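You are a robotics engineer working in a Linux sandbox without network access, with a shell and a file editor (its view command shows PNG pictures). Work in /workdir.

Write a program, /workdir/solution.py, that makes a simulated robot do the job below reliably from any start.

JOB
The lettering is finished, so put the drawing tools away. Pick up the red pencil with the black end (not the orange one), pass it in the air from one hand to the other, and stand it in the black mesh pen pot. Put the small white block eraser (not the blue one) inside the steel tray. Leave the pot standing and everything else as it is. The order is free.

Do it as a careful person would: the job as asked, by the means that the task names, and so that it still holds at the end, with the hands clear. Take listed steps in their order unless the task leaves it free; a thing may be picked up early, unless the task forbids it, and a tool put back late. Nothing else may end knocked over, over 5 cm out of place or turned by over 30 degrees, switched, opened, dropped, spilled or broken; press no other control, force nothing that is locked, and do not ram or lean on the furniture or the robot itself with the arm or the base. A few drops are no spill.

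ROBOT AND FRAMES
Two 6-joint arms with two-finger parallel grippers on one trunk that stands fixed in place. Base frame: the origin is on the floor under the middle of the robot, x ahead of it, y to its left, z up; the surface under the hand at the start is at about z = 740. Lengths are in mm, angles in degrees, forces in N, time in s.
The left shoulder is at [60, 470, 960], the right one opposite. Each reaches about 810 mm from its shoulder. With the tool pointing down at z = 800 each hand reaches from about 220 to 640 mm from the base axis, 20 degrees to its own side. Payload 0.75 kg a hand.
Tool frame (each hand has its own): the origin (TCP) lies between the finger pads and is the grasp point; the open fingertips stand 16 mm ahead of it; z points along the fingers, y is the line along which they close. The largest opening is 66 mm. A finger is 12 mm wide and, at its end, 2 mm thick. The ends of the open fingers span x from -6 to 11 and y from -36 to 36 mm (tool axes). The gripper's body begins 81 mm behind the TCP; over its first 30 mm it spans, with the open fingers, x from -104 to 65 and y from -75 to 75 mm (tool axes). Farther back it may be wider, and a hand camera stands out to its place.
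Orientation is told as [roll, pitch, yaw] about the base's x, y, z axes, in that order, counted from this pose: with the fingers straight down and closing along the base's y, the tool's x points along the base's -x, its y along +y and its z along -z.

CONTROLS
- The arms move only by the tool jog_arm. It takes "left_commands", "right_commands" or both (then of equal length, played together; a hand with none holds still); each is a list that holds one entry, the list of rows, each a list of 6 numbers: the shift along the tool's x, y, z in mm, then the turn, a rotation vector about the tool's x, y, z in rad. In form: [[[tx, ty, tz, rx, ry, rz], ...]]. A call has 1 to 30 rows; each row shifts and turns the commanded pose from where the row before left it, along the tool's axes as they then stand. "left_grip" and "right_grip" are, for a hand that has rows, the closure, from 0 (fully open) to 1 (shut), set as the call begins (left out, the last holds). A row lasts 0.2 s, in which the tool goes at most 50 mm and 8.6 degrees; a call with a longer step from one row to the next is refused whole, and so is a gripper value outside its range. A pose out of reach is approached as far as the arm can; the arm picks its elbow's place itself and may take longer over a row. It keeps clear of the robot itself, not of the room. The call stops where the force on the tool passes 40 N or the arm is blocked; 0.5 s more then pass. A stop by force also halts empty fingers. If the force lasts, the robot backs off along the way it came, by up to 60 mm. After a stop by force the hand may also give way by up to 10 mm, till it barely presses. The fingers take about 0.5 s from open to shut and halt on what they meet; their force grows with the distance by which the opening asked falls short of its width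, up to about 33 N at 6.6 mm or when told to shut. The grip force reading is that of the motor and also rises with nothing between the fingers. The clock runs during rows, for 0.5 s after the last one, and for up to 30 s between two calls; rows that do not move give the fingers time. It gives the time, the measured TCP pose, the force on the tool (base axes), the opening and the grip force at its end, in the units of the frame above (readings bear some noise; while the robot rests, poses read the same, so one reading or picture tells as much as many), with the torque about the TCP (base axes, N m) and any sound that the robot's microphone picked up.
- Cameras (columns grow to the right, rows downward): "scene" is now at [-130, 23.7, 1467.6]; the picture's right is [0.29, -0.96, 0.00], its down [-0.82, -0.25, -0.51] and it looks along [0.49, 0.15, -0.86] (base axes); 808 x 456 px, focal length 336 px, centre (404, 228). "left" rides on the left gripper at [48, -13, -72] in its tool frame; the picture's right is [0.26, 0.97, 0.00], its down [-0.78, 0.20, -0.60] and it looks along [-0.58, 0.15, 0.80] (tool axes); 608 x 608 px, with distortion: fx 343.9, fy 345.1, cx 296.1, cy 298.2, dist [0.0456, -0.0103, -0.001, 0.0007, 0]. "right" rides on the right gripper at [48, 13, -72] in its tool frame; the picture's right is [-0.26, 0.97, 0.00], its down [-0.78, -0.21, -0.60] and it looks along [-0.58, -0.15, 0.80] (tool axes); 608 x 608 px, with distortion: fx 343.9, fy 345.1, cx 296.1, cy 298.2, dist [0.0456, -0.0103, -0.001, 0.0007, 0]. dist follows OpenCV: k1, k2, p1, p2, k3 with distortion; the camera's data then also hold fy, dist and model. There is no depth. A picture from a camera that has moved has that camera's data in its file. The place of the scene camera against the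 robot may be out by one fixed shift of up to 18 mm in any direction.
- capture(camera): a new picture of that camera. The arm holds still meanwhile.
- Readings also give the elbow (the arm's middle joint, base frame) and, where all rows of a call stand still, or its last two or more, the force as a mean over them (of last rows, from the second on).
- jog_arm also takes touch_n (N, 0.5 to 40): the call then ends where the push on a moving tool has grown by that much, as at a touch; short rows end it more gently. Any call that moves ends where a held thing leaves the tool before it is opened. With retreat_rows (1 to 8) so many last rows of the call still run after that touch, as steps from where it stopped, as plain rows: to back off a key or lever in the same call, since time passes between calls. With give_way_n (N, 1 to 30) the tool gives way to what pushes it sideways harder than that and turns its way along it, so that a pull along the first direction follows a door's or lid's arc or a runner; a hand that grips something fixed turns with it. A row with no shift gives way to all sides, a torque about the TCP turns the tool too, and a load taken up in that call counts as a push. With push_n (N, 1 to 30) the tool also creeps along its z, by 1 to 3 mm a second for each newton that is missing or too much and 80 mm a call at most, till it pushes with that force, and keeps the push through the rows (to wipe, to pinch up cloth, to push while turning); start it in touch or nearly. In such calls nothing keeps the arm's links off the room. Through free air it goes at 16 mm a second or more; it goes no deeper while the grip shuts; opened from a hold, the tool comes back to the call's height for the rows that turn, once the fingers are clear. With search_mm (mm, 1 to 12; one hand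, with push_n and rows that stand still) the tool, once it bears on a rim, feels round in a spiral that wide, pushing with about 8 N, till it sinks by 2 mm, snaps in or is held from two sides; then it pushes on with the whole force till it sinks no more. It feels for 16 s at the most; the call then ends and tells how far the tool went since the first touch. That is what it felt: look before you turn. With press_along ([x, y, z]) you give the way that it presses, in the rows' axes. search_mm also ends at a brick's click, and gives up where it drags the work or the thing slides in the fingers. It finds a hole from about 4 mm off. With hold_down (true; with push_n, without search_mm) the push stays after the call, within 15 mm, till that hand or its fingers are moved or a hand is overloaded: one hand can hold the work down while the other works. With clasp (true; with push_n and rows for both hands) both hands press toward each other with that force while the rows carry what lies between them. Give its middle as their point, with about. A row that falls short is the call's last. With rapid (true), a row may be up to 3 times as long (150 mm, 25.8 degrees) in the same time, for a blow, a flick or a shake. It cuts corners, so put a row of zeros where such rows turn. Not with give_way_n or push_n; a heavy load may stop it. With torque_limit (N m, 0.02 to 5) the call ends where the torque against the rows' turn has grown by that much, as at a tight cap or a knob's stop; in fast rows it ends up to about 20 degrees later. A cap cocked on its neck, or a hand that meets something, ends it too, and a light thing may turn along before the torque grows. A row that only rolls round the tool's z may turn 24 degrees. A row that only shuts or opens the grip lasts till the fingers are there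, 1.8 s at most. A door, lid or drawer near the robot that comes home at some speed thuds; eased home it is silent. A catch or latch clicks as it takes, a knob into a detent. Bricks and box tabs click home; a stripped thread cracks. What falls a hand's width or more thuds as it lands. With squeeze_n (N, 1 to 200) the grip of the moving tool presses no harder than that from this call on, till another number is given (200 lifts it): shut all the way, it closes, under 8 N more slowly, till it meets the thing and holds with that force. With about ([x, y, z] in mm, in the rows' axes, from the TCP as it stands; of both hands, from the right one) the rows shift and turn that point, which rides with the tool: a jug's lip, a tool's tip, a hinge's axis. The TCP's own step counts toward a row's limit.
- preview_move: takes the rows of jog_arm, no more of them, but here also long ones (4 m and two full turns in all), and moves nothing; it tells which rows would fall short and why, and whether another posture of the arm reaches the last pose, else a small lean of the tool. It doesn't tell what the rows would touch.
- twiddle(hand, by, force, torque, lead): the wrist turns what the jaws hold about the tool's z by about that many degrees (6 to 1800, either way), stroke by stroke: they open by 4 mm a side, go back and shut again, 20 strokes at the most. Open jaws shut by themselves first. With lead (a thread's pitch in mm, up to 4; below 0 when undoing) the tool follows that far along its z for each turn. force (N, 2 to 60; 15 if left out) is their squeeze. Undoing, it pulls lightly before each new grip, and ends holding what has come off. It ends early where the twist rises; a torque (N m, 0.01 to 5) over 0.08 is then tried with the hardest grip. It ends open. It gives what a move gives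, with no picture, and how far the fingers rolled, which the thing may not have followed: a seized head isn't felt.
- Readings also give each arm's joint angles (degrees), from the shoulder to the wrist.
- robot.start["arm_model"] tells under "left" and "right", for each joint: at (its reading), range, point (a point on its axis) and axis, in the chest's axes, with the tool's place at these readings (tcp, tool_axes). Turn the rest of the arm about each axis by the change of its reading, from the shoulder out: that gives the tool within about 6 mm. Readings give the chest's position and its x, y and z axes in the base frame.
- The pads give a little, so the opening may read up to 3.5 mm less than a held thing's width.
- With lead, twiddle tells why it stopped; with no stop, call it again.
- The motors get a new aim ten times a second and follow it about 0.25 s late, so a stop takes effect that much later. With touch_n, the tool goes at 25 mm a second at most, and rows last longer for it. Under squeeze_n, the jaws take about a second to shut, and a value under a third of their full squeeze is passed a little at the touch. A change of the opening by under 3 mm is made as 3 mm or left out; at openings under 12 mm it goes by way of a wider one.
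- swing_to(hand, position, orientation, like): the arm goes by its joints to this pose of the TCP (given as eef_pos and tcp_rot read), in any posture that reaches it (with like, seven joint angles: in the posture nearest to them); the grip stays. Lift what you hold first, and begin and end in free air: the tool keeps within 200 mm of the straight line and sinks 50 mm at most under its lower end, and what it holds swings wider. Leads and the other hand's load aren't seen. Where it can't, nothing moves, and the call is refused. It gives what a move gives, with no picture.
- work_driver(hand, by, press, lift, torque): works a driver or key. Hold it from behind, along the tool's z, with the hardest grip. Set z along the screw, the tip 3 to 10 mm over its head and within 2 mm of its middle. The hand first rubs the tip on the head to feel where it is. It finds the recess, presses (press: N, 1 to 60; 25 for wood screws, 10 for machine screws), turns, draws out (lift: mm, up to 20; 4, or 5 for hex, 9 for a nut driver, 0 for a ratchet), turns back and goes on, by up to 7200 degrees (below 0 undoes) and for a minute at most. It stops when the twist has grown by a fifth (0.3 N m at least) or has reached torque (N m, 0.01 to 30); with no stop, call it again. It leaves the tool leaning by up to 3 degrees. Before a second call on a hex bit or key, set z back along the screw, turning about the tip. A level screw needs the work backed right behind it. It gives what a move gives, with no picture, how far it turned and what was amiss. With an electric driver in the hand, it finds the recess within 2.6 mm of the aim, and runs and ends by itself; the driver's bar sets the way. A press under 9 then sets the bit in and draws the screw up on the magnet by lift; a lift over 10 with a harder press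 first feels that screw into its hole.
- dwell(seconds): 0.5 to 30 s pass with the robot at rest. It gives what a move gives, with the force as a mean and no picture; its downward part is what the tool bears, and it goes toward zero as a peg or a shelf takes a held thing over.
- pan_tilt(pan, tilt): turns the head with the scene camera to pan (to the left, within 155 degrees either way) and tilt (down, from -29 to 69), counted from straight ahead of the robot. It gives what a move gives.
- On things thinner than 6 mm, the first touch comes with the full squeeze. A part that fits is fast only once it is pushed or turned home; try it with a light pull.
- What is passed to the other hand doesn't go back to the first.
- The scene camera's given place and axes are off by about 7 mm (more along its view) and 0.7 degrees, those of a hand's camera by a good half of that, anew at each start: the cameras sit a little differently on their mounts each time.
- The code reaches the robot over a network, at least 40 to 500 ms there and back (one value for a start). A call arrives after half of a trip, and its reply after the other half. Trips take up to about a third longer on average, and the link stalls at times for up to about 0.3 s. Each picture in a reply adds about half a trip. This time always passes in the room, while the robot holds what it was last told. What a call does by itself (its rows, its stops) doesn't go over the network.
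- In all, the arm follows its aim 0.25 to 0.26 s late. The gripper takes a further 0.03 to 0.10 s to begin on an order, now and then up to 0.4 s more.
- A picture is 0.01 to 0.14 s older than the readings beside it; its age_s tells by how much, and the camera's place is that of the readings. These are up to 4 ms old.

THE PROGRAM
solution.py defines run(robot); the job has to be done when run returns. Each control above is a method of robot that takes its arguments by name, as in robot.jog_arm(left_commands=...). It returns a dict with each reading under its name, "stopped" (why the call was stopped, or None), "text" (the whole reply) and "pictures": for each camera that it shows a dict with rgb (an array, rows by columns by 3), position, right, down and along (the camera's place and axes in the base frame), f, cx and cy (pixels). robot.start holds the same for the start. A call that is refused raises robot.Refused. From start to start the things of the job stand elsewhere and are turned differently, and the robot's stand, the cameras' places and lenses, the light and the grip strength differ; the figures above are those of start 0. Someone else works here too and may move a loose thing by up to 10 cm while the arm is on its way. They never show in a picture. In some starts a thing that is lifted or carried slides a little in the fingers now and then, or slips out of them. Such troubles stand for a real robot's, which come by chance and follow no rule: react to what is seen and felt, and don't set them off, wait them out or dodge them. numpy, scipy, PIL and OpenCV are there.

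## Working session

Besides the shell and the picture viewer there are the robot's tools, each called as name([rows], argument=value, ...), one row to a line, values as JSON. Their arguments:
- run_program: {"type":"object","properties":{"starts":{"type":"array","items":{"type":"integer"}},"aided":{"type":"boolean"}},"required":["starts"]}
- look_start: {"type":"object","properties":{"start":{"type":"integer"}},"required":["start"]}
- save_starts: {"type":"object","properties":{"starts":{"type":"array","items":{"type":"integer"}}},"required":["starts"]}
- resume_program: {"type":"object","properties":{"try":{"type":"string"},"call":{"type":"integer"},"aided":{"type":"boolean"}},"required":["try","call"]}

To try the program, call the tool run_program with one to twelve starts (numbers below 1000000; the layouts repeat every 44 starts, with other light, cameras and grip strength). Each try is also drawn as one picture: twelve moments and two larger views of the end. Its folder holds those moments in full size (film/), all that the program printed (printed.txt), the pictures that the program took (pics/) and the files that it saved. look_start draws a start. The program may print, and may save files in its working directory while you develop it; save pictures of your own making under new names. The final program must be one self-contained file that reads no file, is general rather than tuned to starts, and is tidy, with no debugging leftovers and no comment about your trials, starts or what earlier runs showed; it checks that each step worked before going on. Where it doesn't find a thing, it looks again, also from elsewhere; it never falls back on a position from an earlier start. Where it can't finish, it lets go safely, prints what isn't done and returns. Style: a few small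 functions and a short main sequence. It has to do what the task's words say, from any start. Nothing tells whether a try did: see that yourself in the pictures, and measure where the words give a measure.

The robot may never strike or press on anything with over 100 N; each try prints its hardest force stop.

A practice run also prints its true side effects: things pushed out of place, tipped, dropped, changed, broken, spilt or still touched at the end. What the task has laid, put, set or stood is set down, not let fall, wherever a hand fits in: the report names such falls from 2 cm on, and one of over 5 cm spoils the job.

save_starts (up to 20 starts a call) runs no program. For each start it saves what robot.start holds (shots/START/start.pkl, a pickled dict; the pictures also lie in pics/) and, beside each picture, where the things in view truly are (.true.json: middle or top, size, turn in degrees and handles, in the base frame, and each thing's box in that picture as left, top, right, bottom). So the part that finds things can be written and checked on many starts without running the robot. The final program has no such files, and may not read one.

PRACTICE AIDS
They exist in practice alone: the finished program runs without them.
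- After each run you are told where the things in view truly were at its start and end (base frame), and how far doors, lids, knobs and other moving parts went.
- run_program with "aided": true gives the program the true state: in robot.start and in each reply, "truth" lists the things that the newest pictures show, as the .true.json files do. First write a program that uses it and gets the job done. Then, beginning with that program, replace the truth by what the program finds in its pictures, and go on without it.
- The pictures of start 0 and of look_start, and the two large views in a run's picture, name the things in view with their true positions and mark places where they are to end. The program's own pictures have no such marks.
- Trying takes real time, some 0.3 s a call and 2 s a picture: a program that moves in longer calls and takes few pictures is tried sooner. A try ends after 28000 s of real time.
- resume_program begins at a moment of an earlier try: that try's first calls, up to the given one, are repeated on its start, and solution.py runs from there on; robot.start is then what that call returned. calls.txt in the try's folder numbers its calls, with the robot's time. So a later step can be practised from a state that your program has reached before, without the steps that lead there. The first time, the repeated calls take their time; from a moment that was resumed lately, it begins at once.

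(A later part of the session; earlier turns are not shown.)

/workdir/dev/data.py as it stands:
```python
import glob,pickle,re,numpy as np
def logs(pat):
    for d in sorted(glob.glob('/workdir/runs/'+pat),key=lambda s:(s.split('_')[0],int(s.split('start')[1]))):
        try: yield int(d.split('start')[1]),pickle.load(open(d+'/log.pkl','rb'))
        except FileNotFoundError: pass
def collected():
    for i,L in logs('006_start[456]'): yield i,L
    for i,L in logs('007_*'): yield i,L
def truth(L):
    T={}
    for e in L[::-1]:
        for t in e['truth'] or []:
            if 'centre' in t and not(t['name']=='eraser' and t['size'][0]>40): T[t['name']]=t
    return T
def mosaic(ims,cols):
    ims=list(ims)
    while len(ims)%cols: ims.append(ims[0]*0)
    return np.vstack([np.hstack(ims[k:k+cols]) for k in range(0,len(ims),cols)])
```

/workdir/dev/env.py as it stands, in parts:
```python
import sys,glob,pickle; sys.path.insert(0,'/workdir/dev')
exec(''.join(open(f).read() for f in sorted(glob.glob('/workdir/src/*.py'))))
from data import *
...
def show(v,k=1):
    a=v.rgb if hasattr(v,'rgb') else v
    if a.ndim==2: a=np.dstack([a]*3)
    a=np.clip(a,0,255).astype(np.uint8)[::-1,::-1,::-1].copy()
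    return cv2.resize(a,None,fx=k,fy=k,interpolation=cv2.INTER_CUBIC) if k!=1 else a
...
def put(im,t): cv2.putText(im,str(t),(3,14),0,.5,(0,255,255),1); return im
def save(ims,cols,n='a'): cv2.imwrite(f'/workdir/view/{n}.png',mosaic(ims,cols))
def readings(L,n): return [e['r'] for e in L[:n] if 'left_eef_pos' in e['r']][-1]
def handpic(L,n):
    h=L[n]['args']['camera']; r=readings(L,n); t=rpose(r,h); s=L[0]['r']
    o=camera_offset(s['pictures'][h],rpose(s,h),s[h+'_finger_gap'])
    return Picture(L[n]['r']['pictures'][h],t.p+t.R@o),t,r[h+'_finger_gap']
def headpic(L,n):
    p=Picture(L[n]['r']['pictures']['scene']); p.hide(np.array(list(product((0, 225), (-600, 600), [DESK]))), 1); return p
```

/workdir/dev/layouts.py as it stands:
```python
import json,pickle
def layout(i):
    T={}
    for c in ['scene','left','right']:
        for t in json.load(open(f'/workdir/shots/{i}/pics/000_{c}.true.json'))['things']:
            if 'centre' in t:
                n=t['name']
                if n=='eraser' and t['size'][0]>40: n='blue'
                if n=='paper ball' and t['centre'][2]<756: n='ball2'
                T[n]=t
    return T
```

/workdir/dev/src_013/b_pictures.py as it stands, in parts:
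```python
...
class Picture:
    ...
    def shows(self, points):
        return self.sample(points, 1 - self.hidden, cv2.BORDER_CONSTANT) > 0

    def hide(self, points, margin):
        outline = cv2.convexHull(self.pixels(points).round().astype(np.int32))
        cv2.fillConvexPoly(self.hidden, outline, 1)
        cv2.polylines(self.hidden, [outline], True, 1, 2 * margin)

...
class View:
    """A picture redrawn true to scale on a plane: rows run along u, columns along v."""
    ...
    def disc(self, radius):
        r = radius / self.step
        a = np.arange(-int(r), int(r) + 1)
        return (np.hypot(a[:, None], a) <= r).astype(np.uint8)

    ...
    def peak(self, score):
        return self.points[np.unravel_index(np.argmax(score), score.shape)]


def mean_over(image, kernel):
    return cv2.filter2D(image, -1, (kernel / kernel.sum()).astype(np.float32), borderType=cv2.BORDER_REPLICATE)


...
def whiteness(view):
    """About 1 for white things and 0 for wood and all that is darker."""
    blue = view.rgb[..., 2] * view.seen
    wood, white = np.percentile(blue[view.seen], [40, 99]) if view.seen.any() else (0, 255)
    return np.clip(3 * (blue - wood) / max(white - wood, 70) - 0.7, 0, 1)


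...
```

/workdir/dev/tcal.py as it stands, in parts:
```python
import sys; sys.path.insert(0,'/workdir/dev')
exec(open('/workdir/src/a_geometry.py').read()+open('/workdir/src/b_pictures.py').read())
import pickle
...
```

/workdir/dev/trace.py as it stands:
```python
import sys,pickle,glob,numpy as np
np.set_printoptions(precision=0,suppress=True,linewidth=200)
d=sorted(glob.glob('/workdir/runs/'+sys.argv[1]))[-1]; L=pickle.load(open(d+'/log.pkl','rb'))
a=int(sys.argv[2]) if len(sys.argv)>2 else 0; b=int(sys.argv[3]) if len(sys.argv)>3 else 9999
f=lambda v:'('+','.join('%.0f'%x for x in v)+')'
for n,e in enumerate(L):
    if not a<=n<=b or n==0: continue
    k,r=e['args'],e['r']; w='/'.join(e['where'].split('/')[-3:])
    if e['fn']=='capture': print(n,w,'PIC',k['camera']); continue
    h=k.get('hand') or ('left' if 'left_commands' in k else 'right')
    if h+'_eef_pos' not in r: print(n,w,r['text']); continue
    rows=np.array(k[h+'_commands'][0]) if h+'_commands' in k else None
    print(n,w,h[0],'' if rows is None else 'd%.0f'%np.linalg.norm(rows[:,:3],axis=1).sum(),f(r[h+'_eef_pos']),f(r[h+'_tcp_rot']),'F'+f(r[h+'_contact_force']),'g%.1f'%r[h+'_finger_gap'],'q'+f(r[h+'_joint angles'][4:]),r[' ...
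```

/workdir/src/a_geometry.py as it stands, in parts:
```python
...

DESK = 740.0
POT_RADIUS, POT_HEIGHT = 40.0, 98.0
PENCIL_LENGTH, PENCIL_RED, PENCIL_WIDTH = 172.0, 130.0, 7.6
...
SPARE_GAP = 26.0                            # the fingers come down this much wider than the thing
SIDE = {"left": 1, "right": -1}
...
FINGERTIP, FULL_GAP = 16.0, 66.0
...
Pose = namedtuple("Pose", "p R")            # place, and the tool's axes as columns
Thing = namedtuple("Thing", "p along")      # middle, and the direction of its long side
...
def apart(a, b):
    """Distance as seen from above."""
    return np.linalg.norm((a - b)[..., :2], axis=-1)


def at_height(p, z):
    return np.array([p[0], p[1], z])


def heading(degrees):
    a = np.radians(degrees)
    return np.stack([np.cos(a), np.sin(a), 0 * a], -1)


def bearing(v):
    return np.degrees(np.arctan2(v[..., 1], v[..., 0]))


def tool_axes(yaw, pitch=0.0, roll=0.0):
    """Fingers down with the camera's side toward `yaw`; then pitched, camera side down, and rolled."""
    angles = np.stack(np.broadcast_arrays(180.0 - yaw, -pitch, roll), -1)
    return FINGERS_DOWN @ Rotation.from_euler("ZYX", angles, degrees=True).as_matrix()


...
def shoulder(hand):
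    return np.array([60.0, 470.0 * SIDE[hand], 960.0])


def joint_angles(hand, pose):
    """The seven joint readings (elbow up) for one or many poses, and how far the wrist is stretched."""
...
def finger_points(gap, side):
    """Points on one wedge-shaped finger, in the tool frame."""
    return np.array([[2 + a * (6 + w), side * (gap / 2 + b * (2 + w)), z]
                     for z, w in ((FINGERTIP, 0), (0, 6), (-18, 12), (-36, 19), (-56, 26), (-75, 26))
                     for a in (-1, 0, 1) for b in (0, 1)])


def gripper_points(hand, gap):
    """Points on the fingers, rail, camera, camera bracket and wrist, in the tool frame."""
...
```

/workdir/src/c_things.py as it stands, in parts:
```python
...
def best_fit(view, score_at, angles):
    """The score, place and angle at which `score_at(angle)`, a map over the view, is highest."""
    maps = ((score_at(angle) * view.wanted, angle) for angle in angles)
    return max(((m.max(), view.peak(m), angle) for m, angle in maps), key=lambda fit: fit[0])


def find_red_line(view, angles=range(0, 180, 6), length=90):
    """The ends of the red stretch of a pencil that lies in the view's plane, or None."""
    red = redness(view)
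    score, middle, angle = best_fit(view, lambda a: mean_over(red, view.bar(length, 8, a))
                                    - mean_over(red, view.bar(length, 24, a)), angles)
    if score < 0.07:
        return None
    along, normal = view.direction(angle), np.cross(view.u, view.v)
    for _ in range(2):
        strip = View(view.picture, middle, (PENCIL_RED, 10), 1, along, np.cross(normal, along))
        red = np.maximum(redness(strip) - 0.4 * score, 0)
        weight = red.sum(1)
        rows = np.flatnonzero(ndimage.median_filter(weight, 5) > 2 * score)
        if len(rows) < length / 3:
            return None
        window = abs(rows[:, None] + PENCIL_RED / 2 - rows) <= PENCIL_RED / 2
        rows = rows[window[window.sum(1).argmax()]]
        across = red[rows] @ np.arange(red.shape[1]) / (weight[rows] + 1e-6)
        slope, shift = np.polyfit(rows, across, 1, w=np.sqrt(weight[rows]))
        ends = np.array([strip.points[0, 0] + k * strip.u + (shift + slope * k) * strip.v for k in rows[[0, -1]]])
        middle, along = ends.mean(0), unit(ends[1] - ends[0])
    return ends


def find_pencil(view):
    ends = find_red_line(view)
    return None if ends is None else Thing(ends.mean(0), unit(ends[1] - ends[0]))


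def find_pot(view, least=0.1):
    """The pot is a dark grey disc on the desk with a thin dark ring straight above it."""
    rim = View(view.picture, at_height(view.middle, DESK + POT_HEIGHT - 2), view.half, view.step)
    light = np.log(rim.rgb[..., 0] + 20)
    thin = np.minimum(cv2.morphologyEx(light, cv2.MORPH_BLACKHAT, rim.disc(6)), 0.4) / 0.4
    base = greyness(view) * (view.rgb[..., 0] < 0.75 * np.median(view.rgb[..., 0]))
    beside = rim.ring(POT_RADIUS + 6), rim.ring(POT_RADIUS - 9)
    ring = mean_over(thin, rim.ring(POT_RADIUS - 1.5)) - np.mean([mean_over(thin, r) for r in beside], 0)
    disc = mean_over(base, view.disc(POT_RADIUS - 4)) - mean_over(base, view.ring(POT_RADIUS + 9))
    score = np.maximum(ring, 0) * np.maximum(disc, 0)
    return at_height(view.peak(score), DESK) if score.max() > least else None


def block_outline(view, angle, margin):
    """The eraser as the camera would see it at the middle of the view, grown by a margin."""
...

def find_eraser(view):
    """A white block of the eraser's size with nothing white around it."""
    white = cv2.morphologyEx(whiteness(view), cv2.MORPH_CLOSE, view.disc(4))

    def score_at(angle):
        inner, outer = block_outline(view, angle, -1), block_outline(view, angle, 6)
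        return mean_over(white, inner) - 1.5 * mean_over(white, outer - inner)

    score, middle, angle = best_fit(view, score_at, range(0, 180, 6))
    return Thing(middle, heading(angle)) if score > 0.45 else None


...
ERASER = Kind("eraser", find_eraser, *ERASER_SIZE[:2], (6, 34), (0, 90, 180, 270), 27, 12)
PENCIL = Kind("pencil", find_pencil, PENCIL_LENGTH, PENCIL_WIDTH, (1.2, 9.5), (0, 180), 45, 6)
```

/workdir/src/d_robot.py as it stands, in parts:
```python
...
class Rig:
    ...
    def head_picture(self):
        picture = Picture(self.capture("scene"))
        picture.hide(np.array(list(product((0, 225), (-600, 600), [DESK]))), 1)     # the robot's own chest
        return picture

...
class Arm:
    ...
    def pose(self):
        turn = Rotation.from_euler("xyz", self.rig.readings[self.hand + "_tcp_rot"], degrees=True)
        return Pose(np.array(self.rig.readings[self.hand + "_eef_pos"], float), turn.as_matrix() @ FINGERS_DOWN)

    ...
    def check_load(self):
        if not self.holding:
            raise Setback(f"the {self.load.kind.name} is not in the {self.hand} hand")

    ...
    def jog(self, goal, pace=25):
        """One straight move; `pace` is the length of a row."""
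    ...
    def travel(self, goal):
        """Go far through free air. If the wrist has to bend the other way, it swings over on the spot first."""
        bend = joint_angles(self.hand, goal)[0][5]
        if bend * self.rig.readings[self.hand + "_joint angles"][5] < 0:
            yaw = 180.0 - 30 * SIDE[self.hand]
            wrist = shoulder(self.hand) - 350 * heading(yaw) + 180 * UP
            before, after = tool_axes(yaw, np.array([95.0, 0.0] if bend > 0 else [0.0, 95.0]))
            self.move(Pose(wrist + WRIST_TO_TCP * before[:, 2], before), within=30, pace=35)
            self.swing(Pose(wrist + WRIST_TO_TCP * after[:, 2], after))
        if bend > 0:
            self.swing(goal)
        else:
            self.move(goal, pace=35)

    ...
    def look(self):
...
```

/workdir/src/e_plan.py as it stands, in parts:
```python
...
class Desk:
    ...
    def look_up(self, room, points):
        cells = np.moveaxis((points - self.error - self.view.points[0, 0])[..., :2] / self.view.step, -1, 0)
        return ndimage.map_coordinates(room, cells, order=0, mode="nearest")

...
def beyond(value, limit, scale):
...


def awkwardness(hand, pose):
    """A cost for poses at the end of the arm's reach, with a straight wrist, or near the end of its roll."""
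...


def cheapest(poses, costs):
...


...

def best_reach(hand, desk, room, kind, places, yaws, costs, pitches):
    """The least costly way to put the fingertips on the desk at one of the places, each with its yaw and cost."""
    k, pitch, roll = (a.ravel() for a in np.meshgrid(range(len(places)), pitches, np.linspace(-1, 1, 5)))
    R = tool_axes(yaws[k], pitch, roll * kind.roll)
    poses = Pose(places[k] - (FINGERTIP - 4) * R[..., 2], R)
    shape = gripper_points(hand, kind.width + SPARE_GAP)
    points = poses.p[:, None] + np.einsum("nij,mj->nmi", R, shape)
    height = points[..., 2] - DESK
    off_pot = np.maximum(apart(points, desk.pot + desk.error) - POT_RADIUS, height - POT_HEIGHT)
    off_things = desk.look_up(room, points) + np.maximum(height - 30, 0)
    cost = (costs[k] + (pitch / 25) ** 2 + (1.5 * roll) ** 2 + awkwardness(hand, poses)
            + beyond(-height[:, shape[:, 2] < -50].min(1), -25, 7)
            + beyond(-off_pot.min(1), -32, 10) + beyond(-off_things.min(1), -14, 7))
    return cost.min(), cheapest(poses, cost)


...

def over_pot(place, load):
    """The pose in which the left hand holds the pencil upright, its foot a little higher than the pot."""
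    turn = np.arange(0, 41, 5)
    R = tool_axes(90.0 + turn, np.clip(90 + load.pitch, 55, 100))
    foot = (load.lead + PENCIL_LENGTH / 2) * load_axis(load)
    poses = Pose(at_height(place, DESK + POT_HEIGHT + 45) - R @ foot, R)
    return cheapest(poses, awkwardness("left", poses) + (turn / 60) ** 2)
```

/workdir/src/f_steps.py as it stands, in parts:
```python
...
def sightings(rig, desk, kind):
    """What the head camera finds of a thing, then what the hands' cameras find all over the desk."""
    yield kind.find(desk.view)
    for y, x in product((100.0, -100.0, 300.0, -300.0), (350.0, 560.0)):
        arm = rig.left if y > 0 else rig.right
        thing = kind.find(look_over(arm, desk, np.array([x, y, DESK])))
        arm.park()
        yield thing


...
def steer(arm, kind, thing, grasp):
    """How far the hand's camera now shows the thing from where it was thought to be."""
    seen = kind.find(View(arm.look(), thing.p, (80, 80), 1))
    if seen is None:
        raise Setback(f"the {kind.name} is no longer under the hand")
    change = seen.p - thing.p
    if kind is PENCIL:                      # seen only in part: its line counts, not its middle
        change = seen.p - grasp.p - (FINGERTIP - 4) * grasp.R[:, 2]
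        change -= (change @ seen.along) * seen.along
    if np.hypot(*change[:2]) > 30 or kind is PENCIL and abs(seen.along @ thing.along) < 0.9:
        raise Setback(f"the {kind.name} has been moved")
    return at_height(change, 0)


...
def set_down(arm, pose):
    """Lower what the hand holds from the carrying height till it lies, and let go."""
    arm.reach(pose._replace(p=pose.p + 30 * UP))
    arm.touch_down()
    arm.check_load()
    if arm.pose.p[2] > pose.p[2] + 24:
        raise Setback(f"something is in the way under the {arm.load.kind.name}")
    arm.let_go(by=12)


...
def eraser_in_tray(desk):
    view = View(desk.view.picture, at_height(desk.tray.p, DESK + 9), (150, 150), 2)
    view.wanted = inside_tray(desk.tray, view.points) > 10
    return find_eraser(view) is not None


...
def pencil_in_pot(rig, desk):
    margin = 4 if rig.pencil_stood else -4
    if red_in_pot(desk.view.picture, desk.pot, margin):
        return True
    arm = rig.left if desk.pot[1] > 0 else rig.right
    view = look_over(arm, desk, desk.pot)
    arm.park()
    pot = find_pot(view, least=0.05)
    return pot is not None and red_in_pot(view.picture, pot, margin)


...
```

View /workdir/view/a.png

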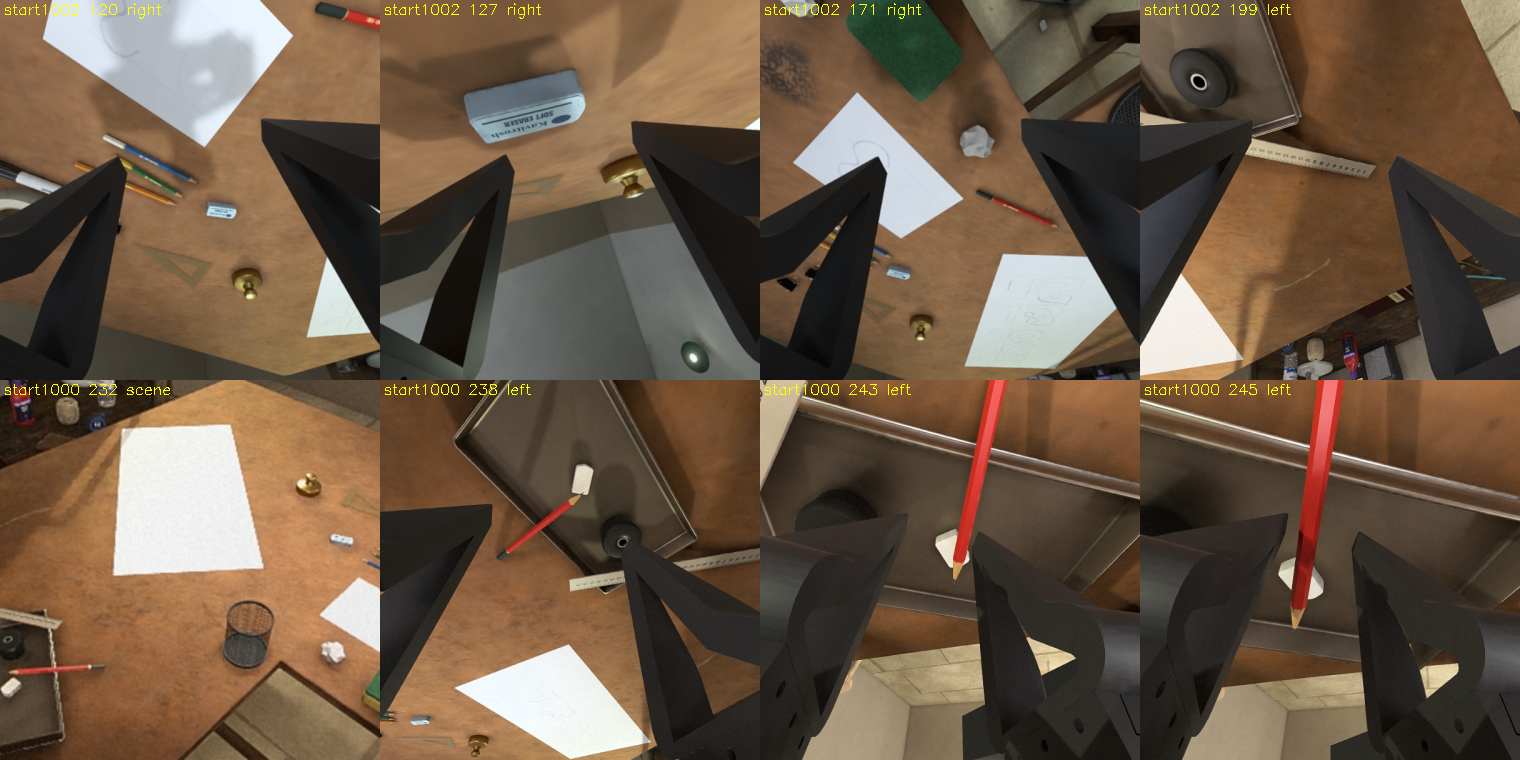

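```bash
cd /workdir && python3 dev/trace.py 017_start1002 76 84 | cut -c1-190; python3 - <<'EOF'
import pickle,numpy as np
L=pickle.load(open('runs/017_start1002/log.pkl','rb'))
for n in list(range(20,24))+list(range(31,90)):
    t=[t for t in L[n]['r'].get('truth') or [] if t['name']=='eraser' and 'centre' in t and t['size'][0]<40]
    r=L[n]['r']
    if t and 'right_eef_pos' in r:
        from scipy.spatial.transform import Rotation
        R=Rotation.from_euler('xyz',r['right_tcp_rot'],degrees=True).as_matrix()@np.diag([-1.,1,-1])
        print(n,np.round((np.array(t[0]['centre'])-r['right_eef_pos'])@R),t[0].get('tilt'),r['right_finger_gap'],end=' | ')
print(L[81]['r']['text'][-700:])
EOF
```

```text
76 rise/move/jog r d246 (274,-7,1013) (-3,28,157) F(-0,-2,-8) g17.7 q(-28,91,-82) 
77 park/travel/swing r  (280,-419,976) (-0,1,10) F(13,3,4) g17.7 q(-0,75,3) 
78 attempt/<lambda>/survey r  (280,-420,976) (-0,1,10) F(13,4,3) g17.7 q(-0,75,3) 
79 <lambda>/survey/head_picture PIC scene
80 lay_down/travel/swing r  (283,25,937) (-4,27,156) F(-8,-25,-3) g17.5 q(-28,84,-78) 
81 reach/move/jog r d152 (286,37,798) (-7,27,155) F(0,-0,-0) g0.0 q(-31,66,-68) stopped in row 7 (right hand): the held thing left the tool; the commanded pose is now the measured one
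82 park/let_go/grip r d0 (286,38,798) (-7,27,155) F(-0,0,-1) g26.0 q(-31,66,-68) 
83 rise/move/jog r d183 (283,19,962) (-5,27,156) F(-0,-2,-9) g26.0 q(-28,85,-79) 
84 park/park/grip r d0 (283,20,965) (-5,27,156) F(-1,-5,-9) g66.0 q(-28,86,-80) 
20 [-3.  2. 10.] 0 18.2 | 21 [-2.  2. 11.] 3 17.9 | 23 [-3.  2. 12.] 3 17.9 | 31 [-3.  1. 12.] 5 17.7 | 33 [-1.  0. 11.] 33 17.7 | 34 [-1.  2. 10.] 33 17.7 | 36 [-1.  2. 14.] 9 17.7 | 37 [ 1.  3. 14.] 10 17.7 | 38 [ 1.  3. 15.] 10 17.7 | 39 [ 0.  3. 14.] 10 17.7 | 40 [ 0.  3. 14.] 10 17.7 | 41 [ 1.  3. 15.] 10 17.7 | 42 [ 1.  3. 15.] 10 17.7 | 43 [-2.  3. 14.] 8 17.7 | 44 [-2.  1. 11.] 31 17.7 | 45 [-2.  1. 11.] 31 17.7 | 47 [-1.  3. 14.] 9 17.7 | 48 [ 0.  3. 14.] 10 17.7 | 49 [ 1.  3. 14.] 10 17.7 | 50 [ 1.  3. 14.] 10 17.7 | 51 [ 1.  3. 14.] 10 17.7 | 52 [ 0.  3. 15.] 10 17.7 | 53 [ 0.  3. 15.] 10 17.7 | 54 [-2.  2. 13.] 8 17.7 | 55 [-3.  1. 11.] 28 17.7 | 56 [-2.  1. 12.] 28 17.7 | 58 [-2.  3. 17.] 5 17.7 | 59 [-1.  3. 18.] 7 17.7 | 60 [-1.  3. 19.] 7 17.7 | 61 [-1.  3. 18.] 7 17.7 | 62 [-1.  3. 18.] 7 17.7 | 63 [-1.  3. 18.] 7 17.7 | 64 [-1.  3. 18.] 7 17.7 | 65 [-3.  1. 17.] 5 17.7 | 66 [-4.  1. 15.] 20 17.7 | 67 [-4.  1. 15.] 20 17.7 | 69 [-3.  2. 18.] 7 17.7 | 70 [-1.  3. 19.] 8 17.7 | 71 [-1.  3. 19.] 8 17.7 | 72 [-1.  3. 19.] 8 17.7 | 73 [-2.  3. 18.] 8 17.7 | 74 [-2.  3. 19.] 8 17.7 | 75 [-2.  3. 18.] 8 17.7 | 76 [-4.  2. 18.] 6 17.7 | 77 [-5.  1. 17.] 15 17.7 | 78 [-5.  1. 17.] 15 17.7 | 80 [-5.  2. 22.] 16 17.5 | 81 [-7.  5. 56.] 0 0.0 | 82 [-7.  5. 56.] 0 26.0 | 83 [-87.  -2. 200.] 0 26.0 | 84 [-88.  -1. 203.] 0 66.0 | 85 [-110.  440.  226.] 0 66.0 | 86 [-108.  440.  226.] 0 66.0 | 88 [-108.  440.  226.] 0 66.0 | , 798.1]
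right_tcp_rot: [-7.0, 26.9, 155.1]
right_contact_force: [0.1, -0.3, -0.4]
right_torque: [0.03, 0.09, 0.04]
right_finger_gap: 0.0
right_grip_force: 18.0
right_joint angles: [75.6, 50.6, 0.0, 64.9, -30.7, 65.5, -68.0]
right_elbow: [127.0, -209.0, 1104.0]
right hand out of reach, approached as far as the arm can: row 7 (row 7: the arm would meet the robot's body; short by 7.0 mm and 0.0 degrees)
right joints allow a turn about the tool's z of: [240.0, -100.0]
chest position: [0.1, -0.1, 959.9]
chest axes: [[1.0, 0.0, 0.0], [0.0, 1.0, 0.0], [0.0, 0.0, 1.0]]
head pan, tilt: [0.0, 47.9]
stopped in row 7 (right hand): the held thing left the tool; the commanded pose is now the measured one
```

```bash
cd /workdir && cat > dev/er_eval.py <<'EOF'
exec(open('/workdir/dev/env.py').read())
D=[]
for pat in ['011_*','012_*','013_*','016_*','017_*']:
  for i,L in logs(pat):
    if i%44>31 and not L[0]['r'].get('truth'): continue
    T=layout(i%44) if i%44<32 else {}
    E=T.get('eraser',{}).get('centre'); tray=T.get('steel tray',{}).get('centre')
    first=True
    for n,e in enumerate(L):
        for t in e['r'].get('truth') or []:
            if 'centre' in t and t['name']=='eraser' and t['size'][0]<40 and (first or n<20): E=t['centre']
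            if 'centre' in t and t['name']=='steel tray' and tray is None: tray=t['centre']
        if e['args'].get('left_grip')==1 or e['args'].get('right_grip')==1: first=False
        if e['fn']=='capture':
            cam=e['args']['camera']; w=e['where']
            if cam=='scene' and 'survey' not in w: continue
            if cam=='scene' and not first: continue
            if cam!='scene' and not any(k in w for k in('look_over','steer','outlook','locate','look')): continue
            if 'take_top' in w or 'hand_over' in w: continue
            pic=headpic(L,n) if cam=='scene' else None
            if pic is None:
                pic,t,g=handpic(L,n)
                for side in (1,-1):
                    f=finger_points(g,side); pic.hide(t.p+f[f[:,2]>-40]@t.R.T,2)
            pic.rgb=pic.rgb.astype(np.uint8)
            D.append((i,n,'head' if cam=='scene' else 'steer' if pic.position[2]<950 else 'look',pic,np.array(E) if first else None,np.array(tray)))
pickle.dump(D,open('/tmp/erD.pkl','wb')); print(len(D))
EOF
python3 dev/er_eval.py; cat > /tmp/ee.py <<'EOF'
exec(open('/workdir/dev/env.py').read())
D=pickle.load(open('/tmp/erD.pkl','rb'))
def fit(view):
    white = cv2.morphologyEx(whiteness(view), cv2.MORPH_CLOSE, view.disc(4))
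    def score_at(angle):
        inner, outer = block_outline(view, angle, -1), block_outline(view, angle, 6)
        return mean_over(white, inner) - 1.5 * mean_over(white, outer - inner)
    s,m,a=best_fit(view, score_at, range(0, 180, 12))
    w=View(view.picture,m,(12,12),1); sel=w.rgb[...,2]>np.percentile(w.rgb[...,2],40)
    c=w.rgb[sel].mean(0)
    r,_,b=np.log(np.moveaxis(view.rgb,-1,0)+10)
    return s,np.log(c[0]+10)-np.log(c[2]+10),np.percentile(r-b,70),c.max()
R={}
for i,n,tag,pic,E,tray in D:
    pic.rgb=pic.rgb.astype(np.float32)
    for name,p in (('white',E),('blue',tray+[372,-690,-8]),('ball',tray+[43,-585,-8])):
        if p is None or not pic.shows(np.array([[p]]))[0,0]: continue
        if tag!='head' and apart(pic.position,p)>330: continue
        if tag=='steer' and name!='white': continue
        v=View(pic,at_height(p,745),(135,135) if tag!='steer' else (80,80),2); v.wanted=v.seen&(apart(v.points,p)<40)
        R.setdefault((tag,name),[]).append(fit(v)+(i,n))
for k,v in sorted(R.items()):
    a=np.array(v); q=lambda x:' '.join('%.2f'%y for y in np.percentile(x,[0,5,50,95,100]))
    print(k,len(a),'score',q(a[:,0]),'| r-b',q(a[:,1]),'| wood',q(a[:,2]),'| r-b-wood',q(a[:,1]-a[:,2]))
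pickle.dump(R,open('/tmp/eeR.pkl','wb'))
EOF
python3 /tmp/ee.py
```

```text
368
('head', 'ball') 40 score 0.46 0.47 0.55 0.63 0.63 | r-b -0.03 -0.01 0.04 0.09 0.12 | wood 0.57 0.60 0.68 0.75 0.76 | r-b-wood -0.73 -0.69 -0.62 -0.60 -0.59
('head', 'blue') 40 score 0.09 0.45 0.51 0.55 0.56 | r-b -0.12 -0.10 -0.01 0.02 0.05 | wood 0.58 0.61 0.69 0.75 0.78 | r-b-wood -0.81 -0.77 -0.69 -0.63 -0.58
('head', 'white') 40 score 0.67 0.70 0.77 0.86 0.87 | r-b 0.02 0.03 0.09 0.13 0.16 | wood 0.59 0.63 0.73 0.81 0.84 | r-b-wood -0.79 -0.68 -0.64 -0.59 -0.57
('look', 'ball') 24 score 0.38 0.39 0.50 0.67 0.70 | r-b -0.08 -0.06 0.05 0.16 0.18 | wood 0.53 0.54 0.68 0.78 0.79 | r-b-wood -0.66 -0.65 -0.62 -0.59 -0.58
('look', 'blue') 2 score 0.54 0.54 0.55 0.55 0.55 | r-b -0.21 -0.21 -0.21 -0.21 -0.21 | wood 0.59 0.59 0.59 0.59 0.59 | r-b-wood -0.81 -0.81 -0.81 -0.80 -0.80
('look', 'white') 40 score 0.42 0.68 0.77 0.86 0.87 | r-b -0.04 0.01 0.08 0.15 0.17 | wood 0.57 0.61 0.71 0.82 0.85 | r-b-wood -0.71 -0.69 -0.62 -0.58 -0.57
('steer', 'white') 63 score 0.55 0.57 0.80 0.86 0.90 | r-b -0.04 0.00 0.09 0.17 0.23 | wood 0.57 0.60 0.73 0.83 0.84 | r-b-wood -0.74 -0.71 -0.62 -0.59 -0.57
```

```bash
cd /workdir && cat > /tmp/ee2.py <<'EOF'
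exec(open('/workdir/dev/env.py').read())
from multiprocessing import Pool
D=pickle.load(open('/tmp/erD.pkl','rb'))
VAR={'old':(-1,-1,6,1.5),'a':(-1,1,6,2),'b':(-1,2,7,3),'c':(-2,1,5,2),'d':(-2,2,6,2.5),'e':(-1,3,7,3)}
def fit(view):
    white = cv2.morphologyEx(whiteness(view), cv2.MORPH_CLOSE, view.disc(4))
    out=[]
    for k,(i,g,o,w) in VAR.items():
        def score_at(angle):
            return mean_over(white, block_outline(view, angle, i)) - w * mean_over(white, block_outline(view, angle, o) - block_outline(view, angle, g))
        out.append(np.max([score_at(a) for a in range(0,180,12)],0))
    return np.array(out)
def one(d):
    i,n,tag,pic,E,tray=d; pic.rgb=pic.rgb.astype(np.float32); R=[]
    if tag=='head':
        v=View(pic, np.array([490.0, 0.0, DESK + 4]), (320, 560), 2); S=fit(v)*(v.seen&(v.points[...,1]>-420))
        near=apart(v.points,E)<45
        return [(tag,'white',S[:,near].max(1),i,n,E),(tag,'false',S[:,~near].max(1),i,n,v.peak(S[2]*~near))]
    for name,p in (('white',E),('blue',tray+[372,-690,-8]),('ball',tray+[43,-585,-8])):
        if p is None or not pic.shows(np.array([[p]]))[0,0]: continue
        if apart(pic.position,p)>330: continue
        if tag=='steer' and name!='white': continue
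        v=View(pic,at_height(p,745),(135,135) if tag!='steer' else (80,80),1.5); S=fit(v)*v.seen
        R.append((tag,name,S[:,apart(v.points,p)<40].max(1),i,n,p))
    return R
with Pool(8) as P: RR=sum(P.map(one,D),[])
pickle.dump(RR,open('/tmp/RR.pkl','wb'))
for key in sorted({r[:2] for r in RR}):
    rs=[r for r in RR if r[:2]==key]; a=np.array([r[2] for r in rs])
    pc=[0,5,50] if key[1]=='white' else [50,95,100]
    print(key,len(a),' | '.join(k+' '+' '.join('%.2f'%y for y in np.percentile(a[:,j],pc)) for j,k in enumerate(VAR)))
    o=np.argsort(a[:,2]*(1 if key[1]=='white' else -1))[:3]; print('    ',[(rs[j][3],rs[j][4],round(float(a[j,2]),2),np.round(rs[j][5][:2])) for j in o])
EOF
nproc; time python3 /tmp/ee2.py
```

```text
2
('head', 'false') 40 old 0.45 0.53 0.59 | a 0.44 0.59 0.63 | b 0.41 0.58 0.64 | c 0.42 0.59 0.60 | d 0.44 0.62 0.67 | e 0.55 0.71 0.72
     [(47, 4, 0.64, array([ 410., -332.])), (1001, 4, 0.6, array([ 394., -330.])), (56, 4, 0.58, array([ 416., -326.]))]
('head', 'white') 40 old 0.61 0.72 0.80 | a 0.62 0.75 0.82 | b 0.62 0.75 0.82 | c 0.70 0.83 0.90 | d 0.69 0.84 0.90 | e 0.62 0.75 0.82
     [(60, 4, 0.62, array([ 468., -130.])), (1001, 4, 0.75, array([530., -80.])), (6, 5, 0.75, array([495., -10.]))]
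('look', 'ball') 24 old 0.49 0.65 0.72 | a 0.51 0.76 0.78 | b 0.39 0.81 0.82 | c 0.49 0.75 0.83 | d 0.48 0.84 0.87 | e 0.52 0.87 0.90
     [(58, 38, 0.82, array([ 438., -296.])), (1002, 187, 0.81, array([ 438., -297.])), (61, 38, 0.81, array([ 438., -297.]))]
('look', 'blue') 2 old 0.57 0.58 0.58 | a 0.54 0.54 0.54 | b 0.42 0.42 0.43 | c 0.58 0.58 0.58 | d 0.52 0.52 0.52 | e 0.52 0.53 0.54
     [(1002, 145, 0.43, array([ 767., -402.])), (1002, 120, 0.41, array([ 767., -402.]))]
('look', 'white') 40 old 0.43 0.71 0.80 | a 0.43 0.71 0.82 | b 0.44 0.71 0.83 | c 0.48 0.81 0.90 | d 0.48 0.81 0.90 | e 0.44 0.71 0.83
     [(2, 6, 0.44, array([ 544., -115.])), (57, 7, 0.67, array([537.,  -5.])), (1001, 6, 0.72, array([530., -80.]))]
('steer', 'white') 63 old 0.56 0.60 0.81 | a 0.58 0.62 0.87 | b 0.58 0.62 0.87 | c 0.63 0.67 0.92 | d 0.63 0.67 0.92 | e 0.58 0.62 0.87
     [(6, 13, 0.58, array([495., -10.])), (53, 35, 0.59, array([545., -12.])), (19, 10, 0.59, array([610.,  85.]))]
real	0m53.840s
user	1m43.594s
sys	0m2.121s
```

```bash
cd /workdir && cat > /tmp/ee3.py <<'EOF'
exec(open('/workdir/dev/env.py').read())
D=pickle.load(open('/tmp/erD.pkl','rb')); RR=pickle.load(open('/tmp/RR.pkl','rb'))
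ims=[]
def add(key,sign,k):
    rs=sorted([r for r in RR if r[:2]==key],key=lambda r:sign*r[2][0])[:k]
    for r in rs:
        d=[d for d in D if d[0]==r[3] and d[1]==r[4] and d[2]==r[0]][0]; pic=d[3]; pic.rgb=pic.rgb.astype(np.float32)
        big=View(pic,at_height(r[5],745),(135,135),1.5); w=whiteness(big)[50:131,50:131]
        v=View(pic,at_height(r[5],745),(60,60),.5)
        ims.append(np.vstack([put(cv2.resize(show(v),(180,180)),'%s %d %.2f'%(key[1],r[3],r[2][0])),cv2.resize(show(w*255),(180,180))]))
add(('look','ball'),-1,4); add(('look','white'),1,4); add(('steer','white'),1,4); add(('head','white'),1,2); add(('head','false'),-1,2)
save(ims,8)
EOF
python3 /tmp/ee3.py
```

```text
(no output)
```

View /workdir/view/a.png

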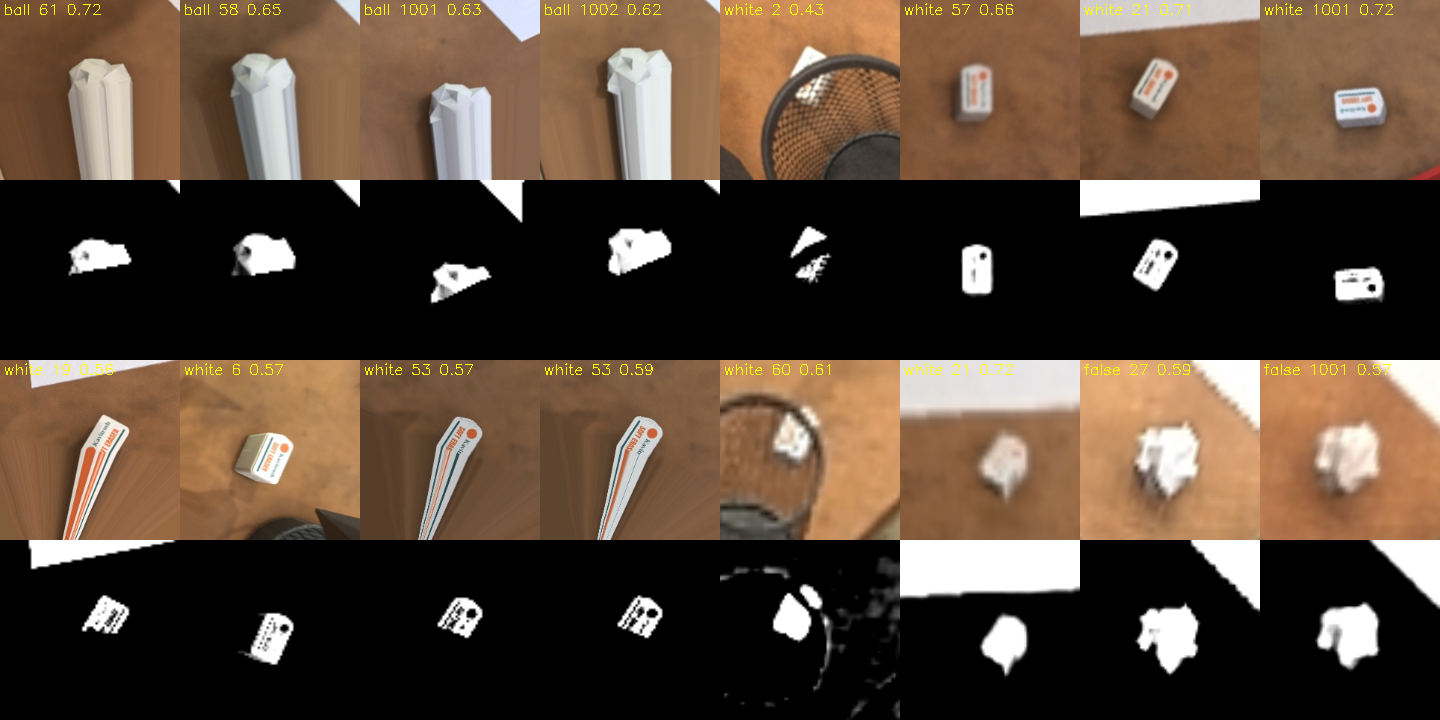

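```bash
cd /workdir && cat > dev/ed.py <<'EOF'
def sub(f, a, b, n=1):
    s=open(f).read()
    assert s.count(a)>=1, (f,a)
    if n: assert s.count(a)==n, (f,a,s.count(a))
    open(f,'w').write(s.replace(a,b))
A,B,C,D,E,F=['/workdir/src/'+x for x in('a_geometry.py','b_pictures.py','c_things.py','d_robot.py','e_plan.py','f_steps.py')]
EOF
python3 - <<'EOF'
exec(open('/workdir/dev/ed.py').read())
sub(C,'''def find_eraser(view):
    """A white block of the eraser's size with nothing white around it."""
    white = cv2.morphologyEx(whiteness(view), cv2.MORPH_CLOSE, view.disc(4))

    def score_at(angle):
        inner, outer = block_outline(view, angle, -1), block_outline(view, angle, 6)
        return mean_over(white, inner) - 1.5 * mean_over(white, outer - inner)

    score, middle, angle = best_fit(view, score_at, range(0, 180, 6))
    return Thing(middle, heading(angle)) if score > 0.45 else None''','''def find_eraser(view, strictness=1.0):
    """A white block of the eraser's size, seen to have nothing white around it."""
    white = cv2.morphologyEx(whiteness(view), cv2.MORPH_CLOSE, view.disc(4))
    maybe_white = np.maximum(white, 0.4 * ~view.seen, dtype=np.float32)

    def score_at(angle):
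        inner, edge, outer = (block_outline(view, angle, margin) for margin in (-1, 0, 7))
        return mean_over(white, inner) - 2.2 * mean_over(maybe_white, outer - edge)

    score, middle, angle = best_fit(view, score_at, range(0, 180, 6))
    return Thing(middle, heading(angle)) if score > 0.56 * strictness else None''')
sub(C,'''def find_red_line(view, angles=range(0, 180, 6), length=90):''','''def find_red_line(view, angles, length, strictness=1.0):''')
sub(C,"    if score < 0.07:","    if score < 0.07 * strictness:")
sub(C,'''def find_pencil(view):
    ends = find_red_line(view)''','''def find_pencil(view, strictness=1.0):
    ends = find_red_line(view, range(0, 180, 6), 90, strictness)''')
sub(C,"def find_pot(view, least=0.1):","def find_pot(view, strictness=1.0):")
sub(C,"score.max() > least else","score.max() > 0.1 * strictness else")
sub(C,"(1.2, 9.5)","(0.7, 9.5)")
sub(F,"find_pot(view, least=0.05)","find_pot(view, strictness=0.5)")
sub(F,"    yield kind.find(desk.view)\n","    yield kind.find(desk.view, strictness=0.8)\n")
sub(F,"    seen = kind.find(View(arm.look(), thing.p, (80, 80), 1))","    seen = kind.find(View(arm.look(), thing.p, (80, 80), 1), strictness=0.5)")
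EOF
cat > /tmp/ee4.py <<'EOF'
src=open('/workdir/dev/env.py').read()
exec(src)
from multiprocessing import Pool
D=pickle.load(open('/tmp/erD.pkl','rb'))
_bf=best_fit; last=[0]
def best_fit(*a):
    r=_bf(*a); last[0]=r; return r
def sc(v,m):
    v.wanted=v.seen&m; find_eraser(v); return last[0][0]
def one(d):
    i,n,tag,pic,E,tray=d; pic.rgb=pic.rgb.astype(np.float32); R=[]
    if tag=='head':
        v=View(pic, np.array([490.0, 0.0, DESK + 4]), (320, 560), 2); near=apart(v.points,E)<45
        return [(tag,'white',sc(v,near),i,n),(tag,'false',sc(v,~near&(v.points[...,1]>-420)),i,n)]
    for name,p in (('white',E),('blue',tray+[372,-690,-8]),('ball',tray+[43,-585,-8]),('ruler',tray+[145,62,-8])):
        if p is None or not pic.shows(np.array([[p]]))[0,0]: continue
        if apart(pic.position,p)>330: continue
        if tag=='steer' and name!='white': continue
        v=View(pic,at_height(p,745),(135,135) if tag!='steer' else (80,80),1.5 if tag!='steer' else 1)
        R.append((tag,name,sc(v,apart(v.points,p)<(40 if name!='ruler' else 135)if name!='ruler' or E is None else (apart(v.points,p)<135)&(apart(v.points,E)>40)),i,n))
    return R
with Pool(2) as P: RR=sum(P.map(one,D),[])
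for key in sorted({r[:2] for r in RR}):
    rs=sorted([r for r in RR if r[:2]==key],key=lambda r:r[2]*(1 if key[1]=='white' else -1))
    print(key,len(rs),'median %.2f'%rs[len(rs)//2][2],[(r[3],r[4],round(float(r[2]),2)) for r in rs[:6]])
EOF
python3 /tmp/ee4.py
```

```text
('head', 'false') 40 median 0.35 [(47, 4, 0.53), (27, 4, 0.52), (1001, 4, 0.51), (56, 4, 0.49), (59, 4, 0.47), (1002, 4, 0.44)]
('head', 'white') 40 median 0.82 [(60, 4, 0.62), (1001, 4, 0.74), (6, 5, 0.75), (21, 5, 0.75), (58, 5, 0.75), (27, 4, 0.76)]
('look', 'ball') 24 median 0.33 [(58, 38, 0.46), (1002, 183, 0.44), (1000, 234, 0.44), (1000, 288, 0.43), (61, 38, 0.43), (1001, 126, 0.43)]
('look', 'blue') 2 median 0.49 [(1002, 145, 0.5), (1002, 120, 0.49)]
('look', 'ruler') 16 median 0.28 [(61, 6, 0.4), (1002, 195, 0.38), (1002, 191, 0.33), (1001, 184, 0.32), (1002, 199, 0.32), (1003, 165, 0.31)]
('look', 'white') 40 median 0.83 [(2, 6, 0.43), (57, 7, 0.67), (1001, 6, 0.72), (56, 6, 0.74), (21, 7, 0.75), (1002, 6, 0.77)]
('steer', 'white') 63 median 0.86 [(19, 10, 0.36), (53, 35, 0.37), (53, 59, 0.38), (5, 11, 0.43), (19, 10, 0.49), (6, 13, 0.59)]
```

```bash
cd /workdir && python3 - <<'EOF'
exec(open('/workdir/dev/ed.py').read())
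sub(C,"0.56 * strictness","0.58 * strictness")
sub(F,"(80, 80), 1), strictness=0.5)","(80, 80), 1), strictness=0.6)")
sub(F,"    return find_eraser(view) is not None","    return find_eraser(view, strictness=0.8) is not None")
s=open(E).read()
a=s.index("def best_reach"); b=s.index("def over_pot")
s=s[:a]+'''def best_reach(hand, desk, room, kind, places, yaws, pitches, costs):
    """The least costly way to put the fingertips on the desk at one of the places, each with its angles and cost."""
    k, roll = (a.ravel() for a in np.meshgrid(range(len(places)), np.linspace(-1, 1, 5)))
    R = tool_axes(yaws[k], pitches[k], roll * kind.roll)
    poses = Pose(places[k] - (FINGERTIP - 4) * R[..., 2], R)
    shape = gripper_points(hand, kind.width + SPARE_GAP)
    points = poses.p[:, None] + np.einsum("nij,mj->nmi", R, shape)
    height = points[..., 2] - DESK
    off_pot = np.maximum(apart(points, desk.pot + desk.error) - POT_RADIUS, height - POT_HEIGHT)
    off_things = desk.look_up(room, points) + np.maximum(height - 30, 0)
    cost = (costs[k] + (pitches[k] / 25) ** 2 + (1.5 * roll) ** 2 + awkwardness(hand, poses)
            + beyond(-height[:, shape[:, 2] < -50].min(1), -25, 7) + beyond(-points[..., 0].min(1), -CHEST_EDGE, 10)
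            + beyond(-off_pot.min(1), -32, 10) + beyond(-off_things.min(1), -14, 7))
    return cost.min(), cheapest(poses, cost)


def plan_grasp(desk, kind, thing, way):
    """The cost and the pose of the best grasp on a thing that lies on the desk."""
    offset = desk.view.points + desk.error - thing.p
    along = np.clip(offset @ thing.along, -kind.length / 2, kind.length / 2)
    room = desk.room(but=apart(offset, along[..., None] * thing.along) < kind.width / 2 + 12)
    side, askew, lead, pitch = np.array(list(product(
        kind.sides, np.linspace(-kind.askew, kind.askew, 9), way.leads, range(-32, way.steepest + 1, 4)))).T
    yaws = bearing(thing.along) + side
    places = at_height(thing.p, DESK + 4) - lead[:, None] * heading(yaws)
    ride_up = abs(np.sin(np.radians(askew)) * np.sin(np.radians(pitch)))    # slanted edges climb a thing lying askew
    costs = (way.penalty + (1.9 * askew / kind.askew) ** 2 + beyond(ride_up, 0.11, 0.025) + (side % 180 > 0)
             + ((lead - way.leads[0]) / 25) ** 2)
    return best_reach(way.hand, desk, room, kind, places, yaws + askew, pitch, costs)


def plan_lay_down(hand, desk, load):
    """A pose that puts a held thing on a free part of the desk, within easy reach of the left hand."""
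    x, y, turn, tilt = np.array(list(product(range(380, 570, 30), range(-30, 160, 30), range(-90, 91, 30), (-1, 0, 1)))).T
    places = np.c_[x, y, 0 * x + DESK + 4]
    yaws = bearing(shoulder(hand) - places) + turn
    reach = load.lead + np.linspace(-0.5, 0.5, 9)[:, None, None] * load.kind.length
    points, room = places + reach * heading(yaws), desk.room()
    costs = (beyond(-desk.look_up(room, points).min(0), -50, 10) + beyond(apart(points[4], shoulder("left")), 570, 25)
             + beyond(-apart(points, desk.pot + desk.error).min(0), -140, 25) + tilt ** 2)
    return best_reach(hand, desk, room, load.kind, places, yaws, load.pitch + tilt * 600 / load.kind.length, costs)[1]


'''+s[b:]
open(E,'w').write(s)
sub(A,"DESK = 740.0\n","DESK, CHEST_EDGE = 740.0, 225.0\n")
sub(D,"product((0, 225), (-600, 600), [DESK]))), 1)     # the robot's own chest","product((0, CHEST_EDGE), (-600, 600), [DESK]))), 1)")
sub(C,'(0, 180), 45, 6)','(0, 180), 40, 6)')
sub(D,'''        """Go far through free air. If the wrist has to bend the other way, it swings over on the spot first."""
        bend = joint_angles(self.hand, goal)[0][5]
        if bend * self.rig.readings[self.hand + "_joint angles"][5] < 0:
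''','''        """Go far through free air. The wrist first unwinds, or swings over on the spot, where it has to."""
        bend, roll = joint_angles(self.hand, goal)[0][5:]
        bend_now, roll_now = self.rig.readings[self.hand + "_joint angles"][5:]
        if abs(roll - roll_now) > 160:
            unwind = Rotation.from_euler("z", SIDE[self.hand] * roll_now, degrees=True).as_matrix()
            self.jog(Pose(self.pose.p, self.pose.R @ unwind))
        if bend * bend_now < 0:
''')
sub(F,'''    """Lower what the hand holds from the carrying height till it lies, and let go."""
''','''    """Lower what the hand holds from the carrying height till it lies, and let go."""
    arm.check_load()
''')
EOF
cat > /tmp/t.py <<'EOF'
exec(open('/workdir/dev/env.py').read())
for h in SIDE:
    P=Pose(np.array([450.,100*SIDE[h],945]),tool_axes(-100.*SIDE[h]+SIDE[h]*130,20)); r=joint_angles(h,P)[0][6]
    Q=Pose(P.p,P.R@Rotation.from_euler('z',SIDE[h]*r,degrees=True).as_matrix()); print(h,r,joint_angles(h,Q)[0][6])
EOF
python3 /tmp/t.py
```

```text
left -111.12966297281766 -6.758678698109974e-15
right -111.12966297281764 8.348956038841732e-15
```

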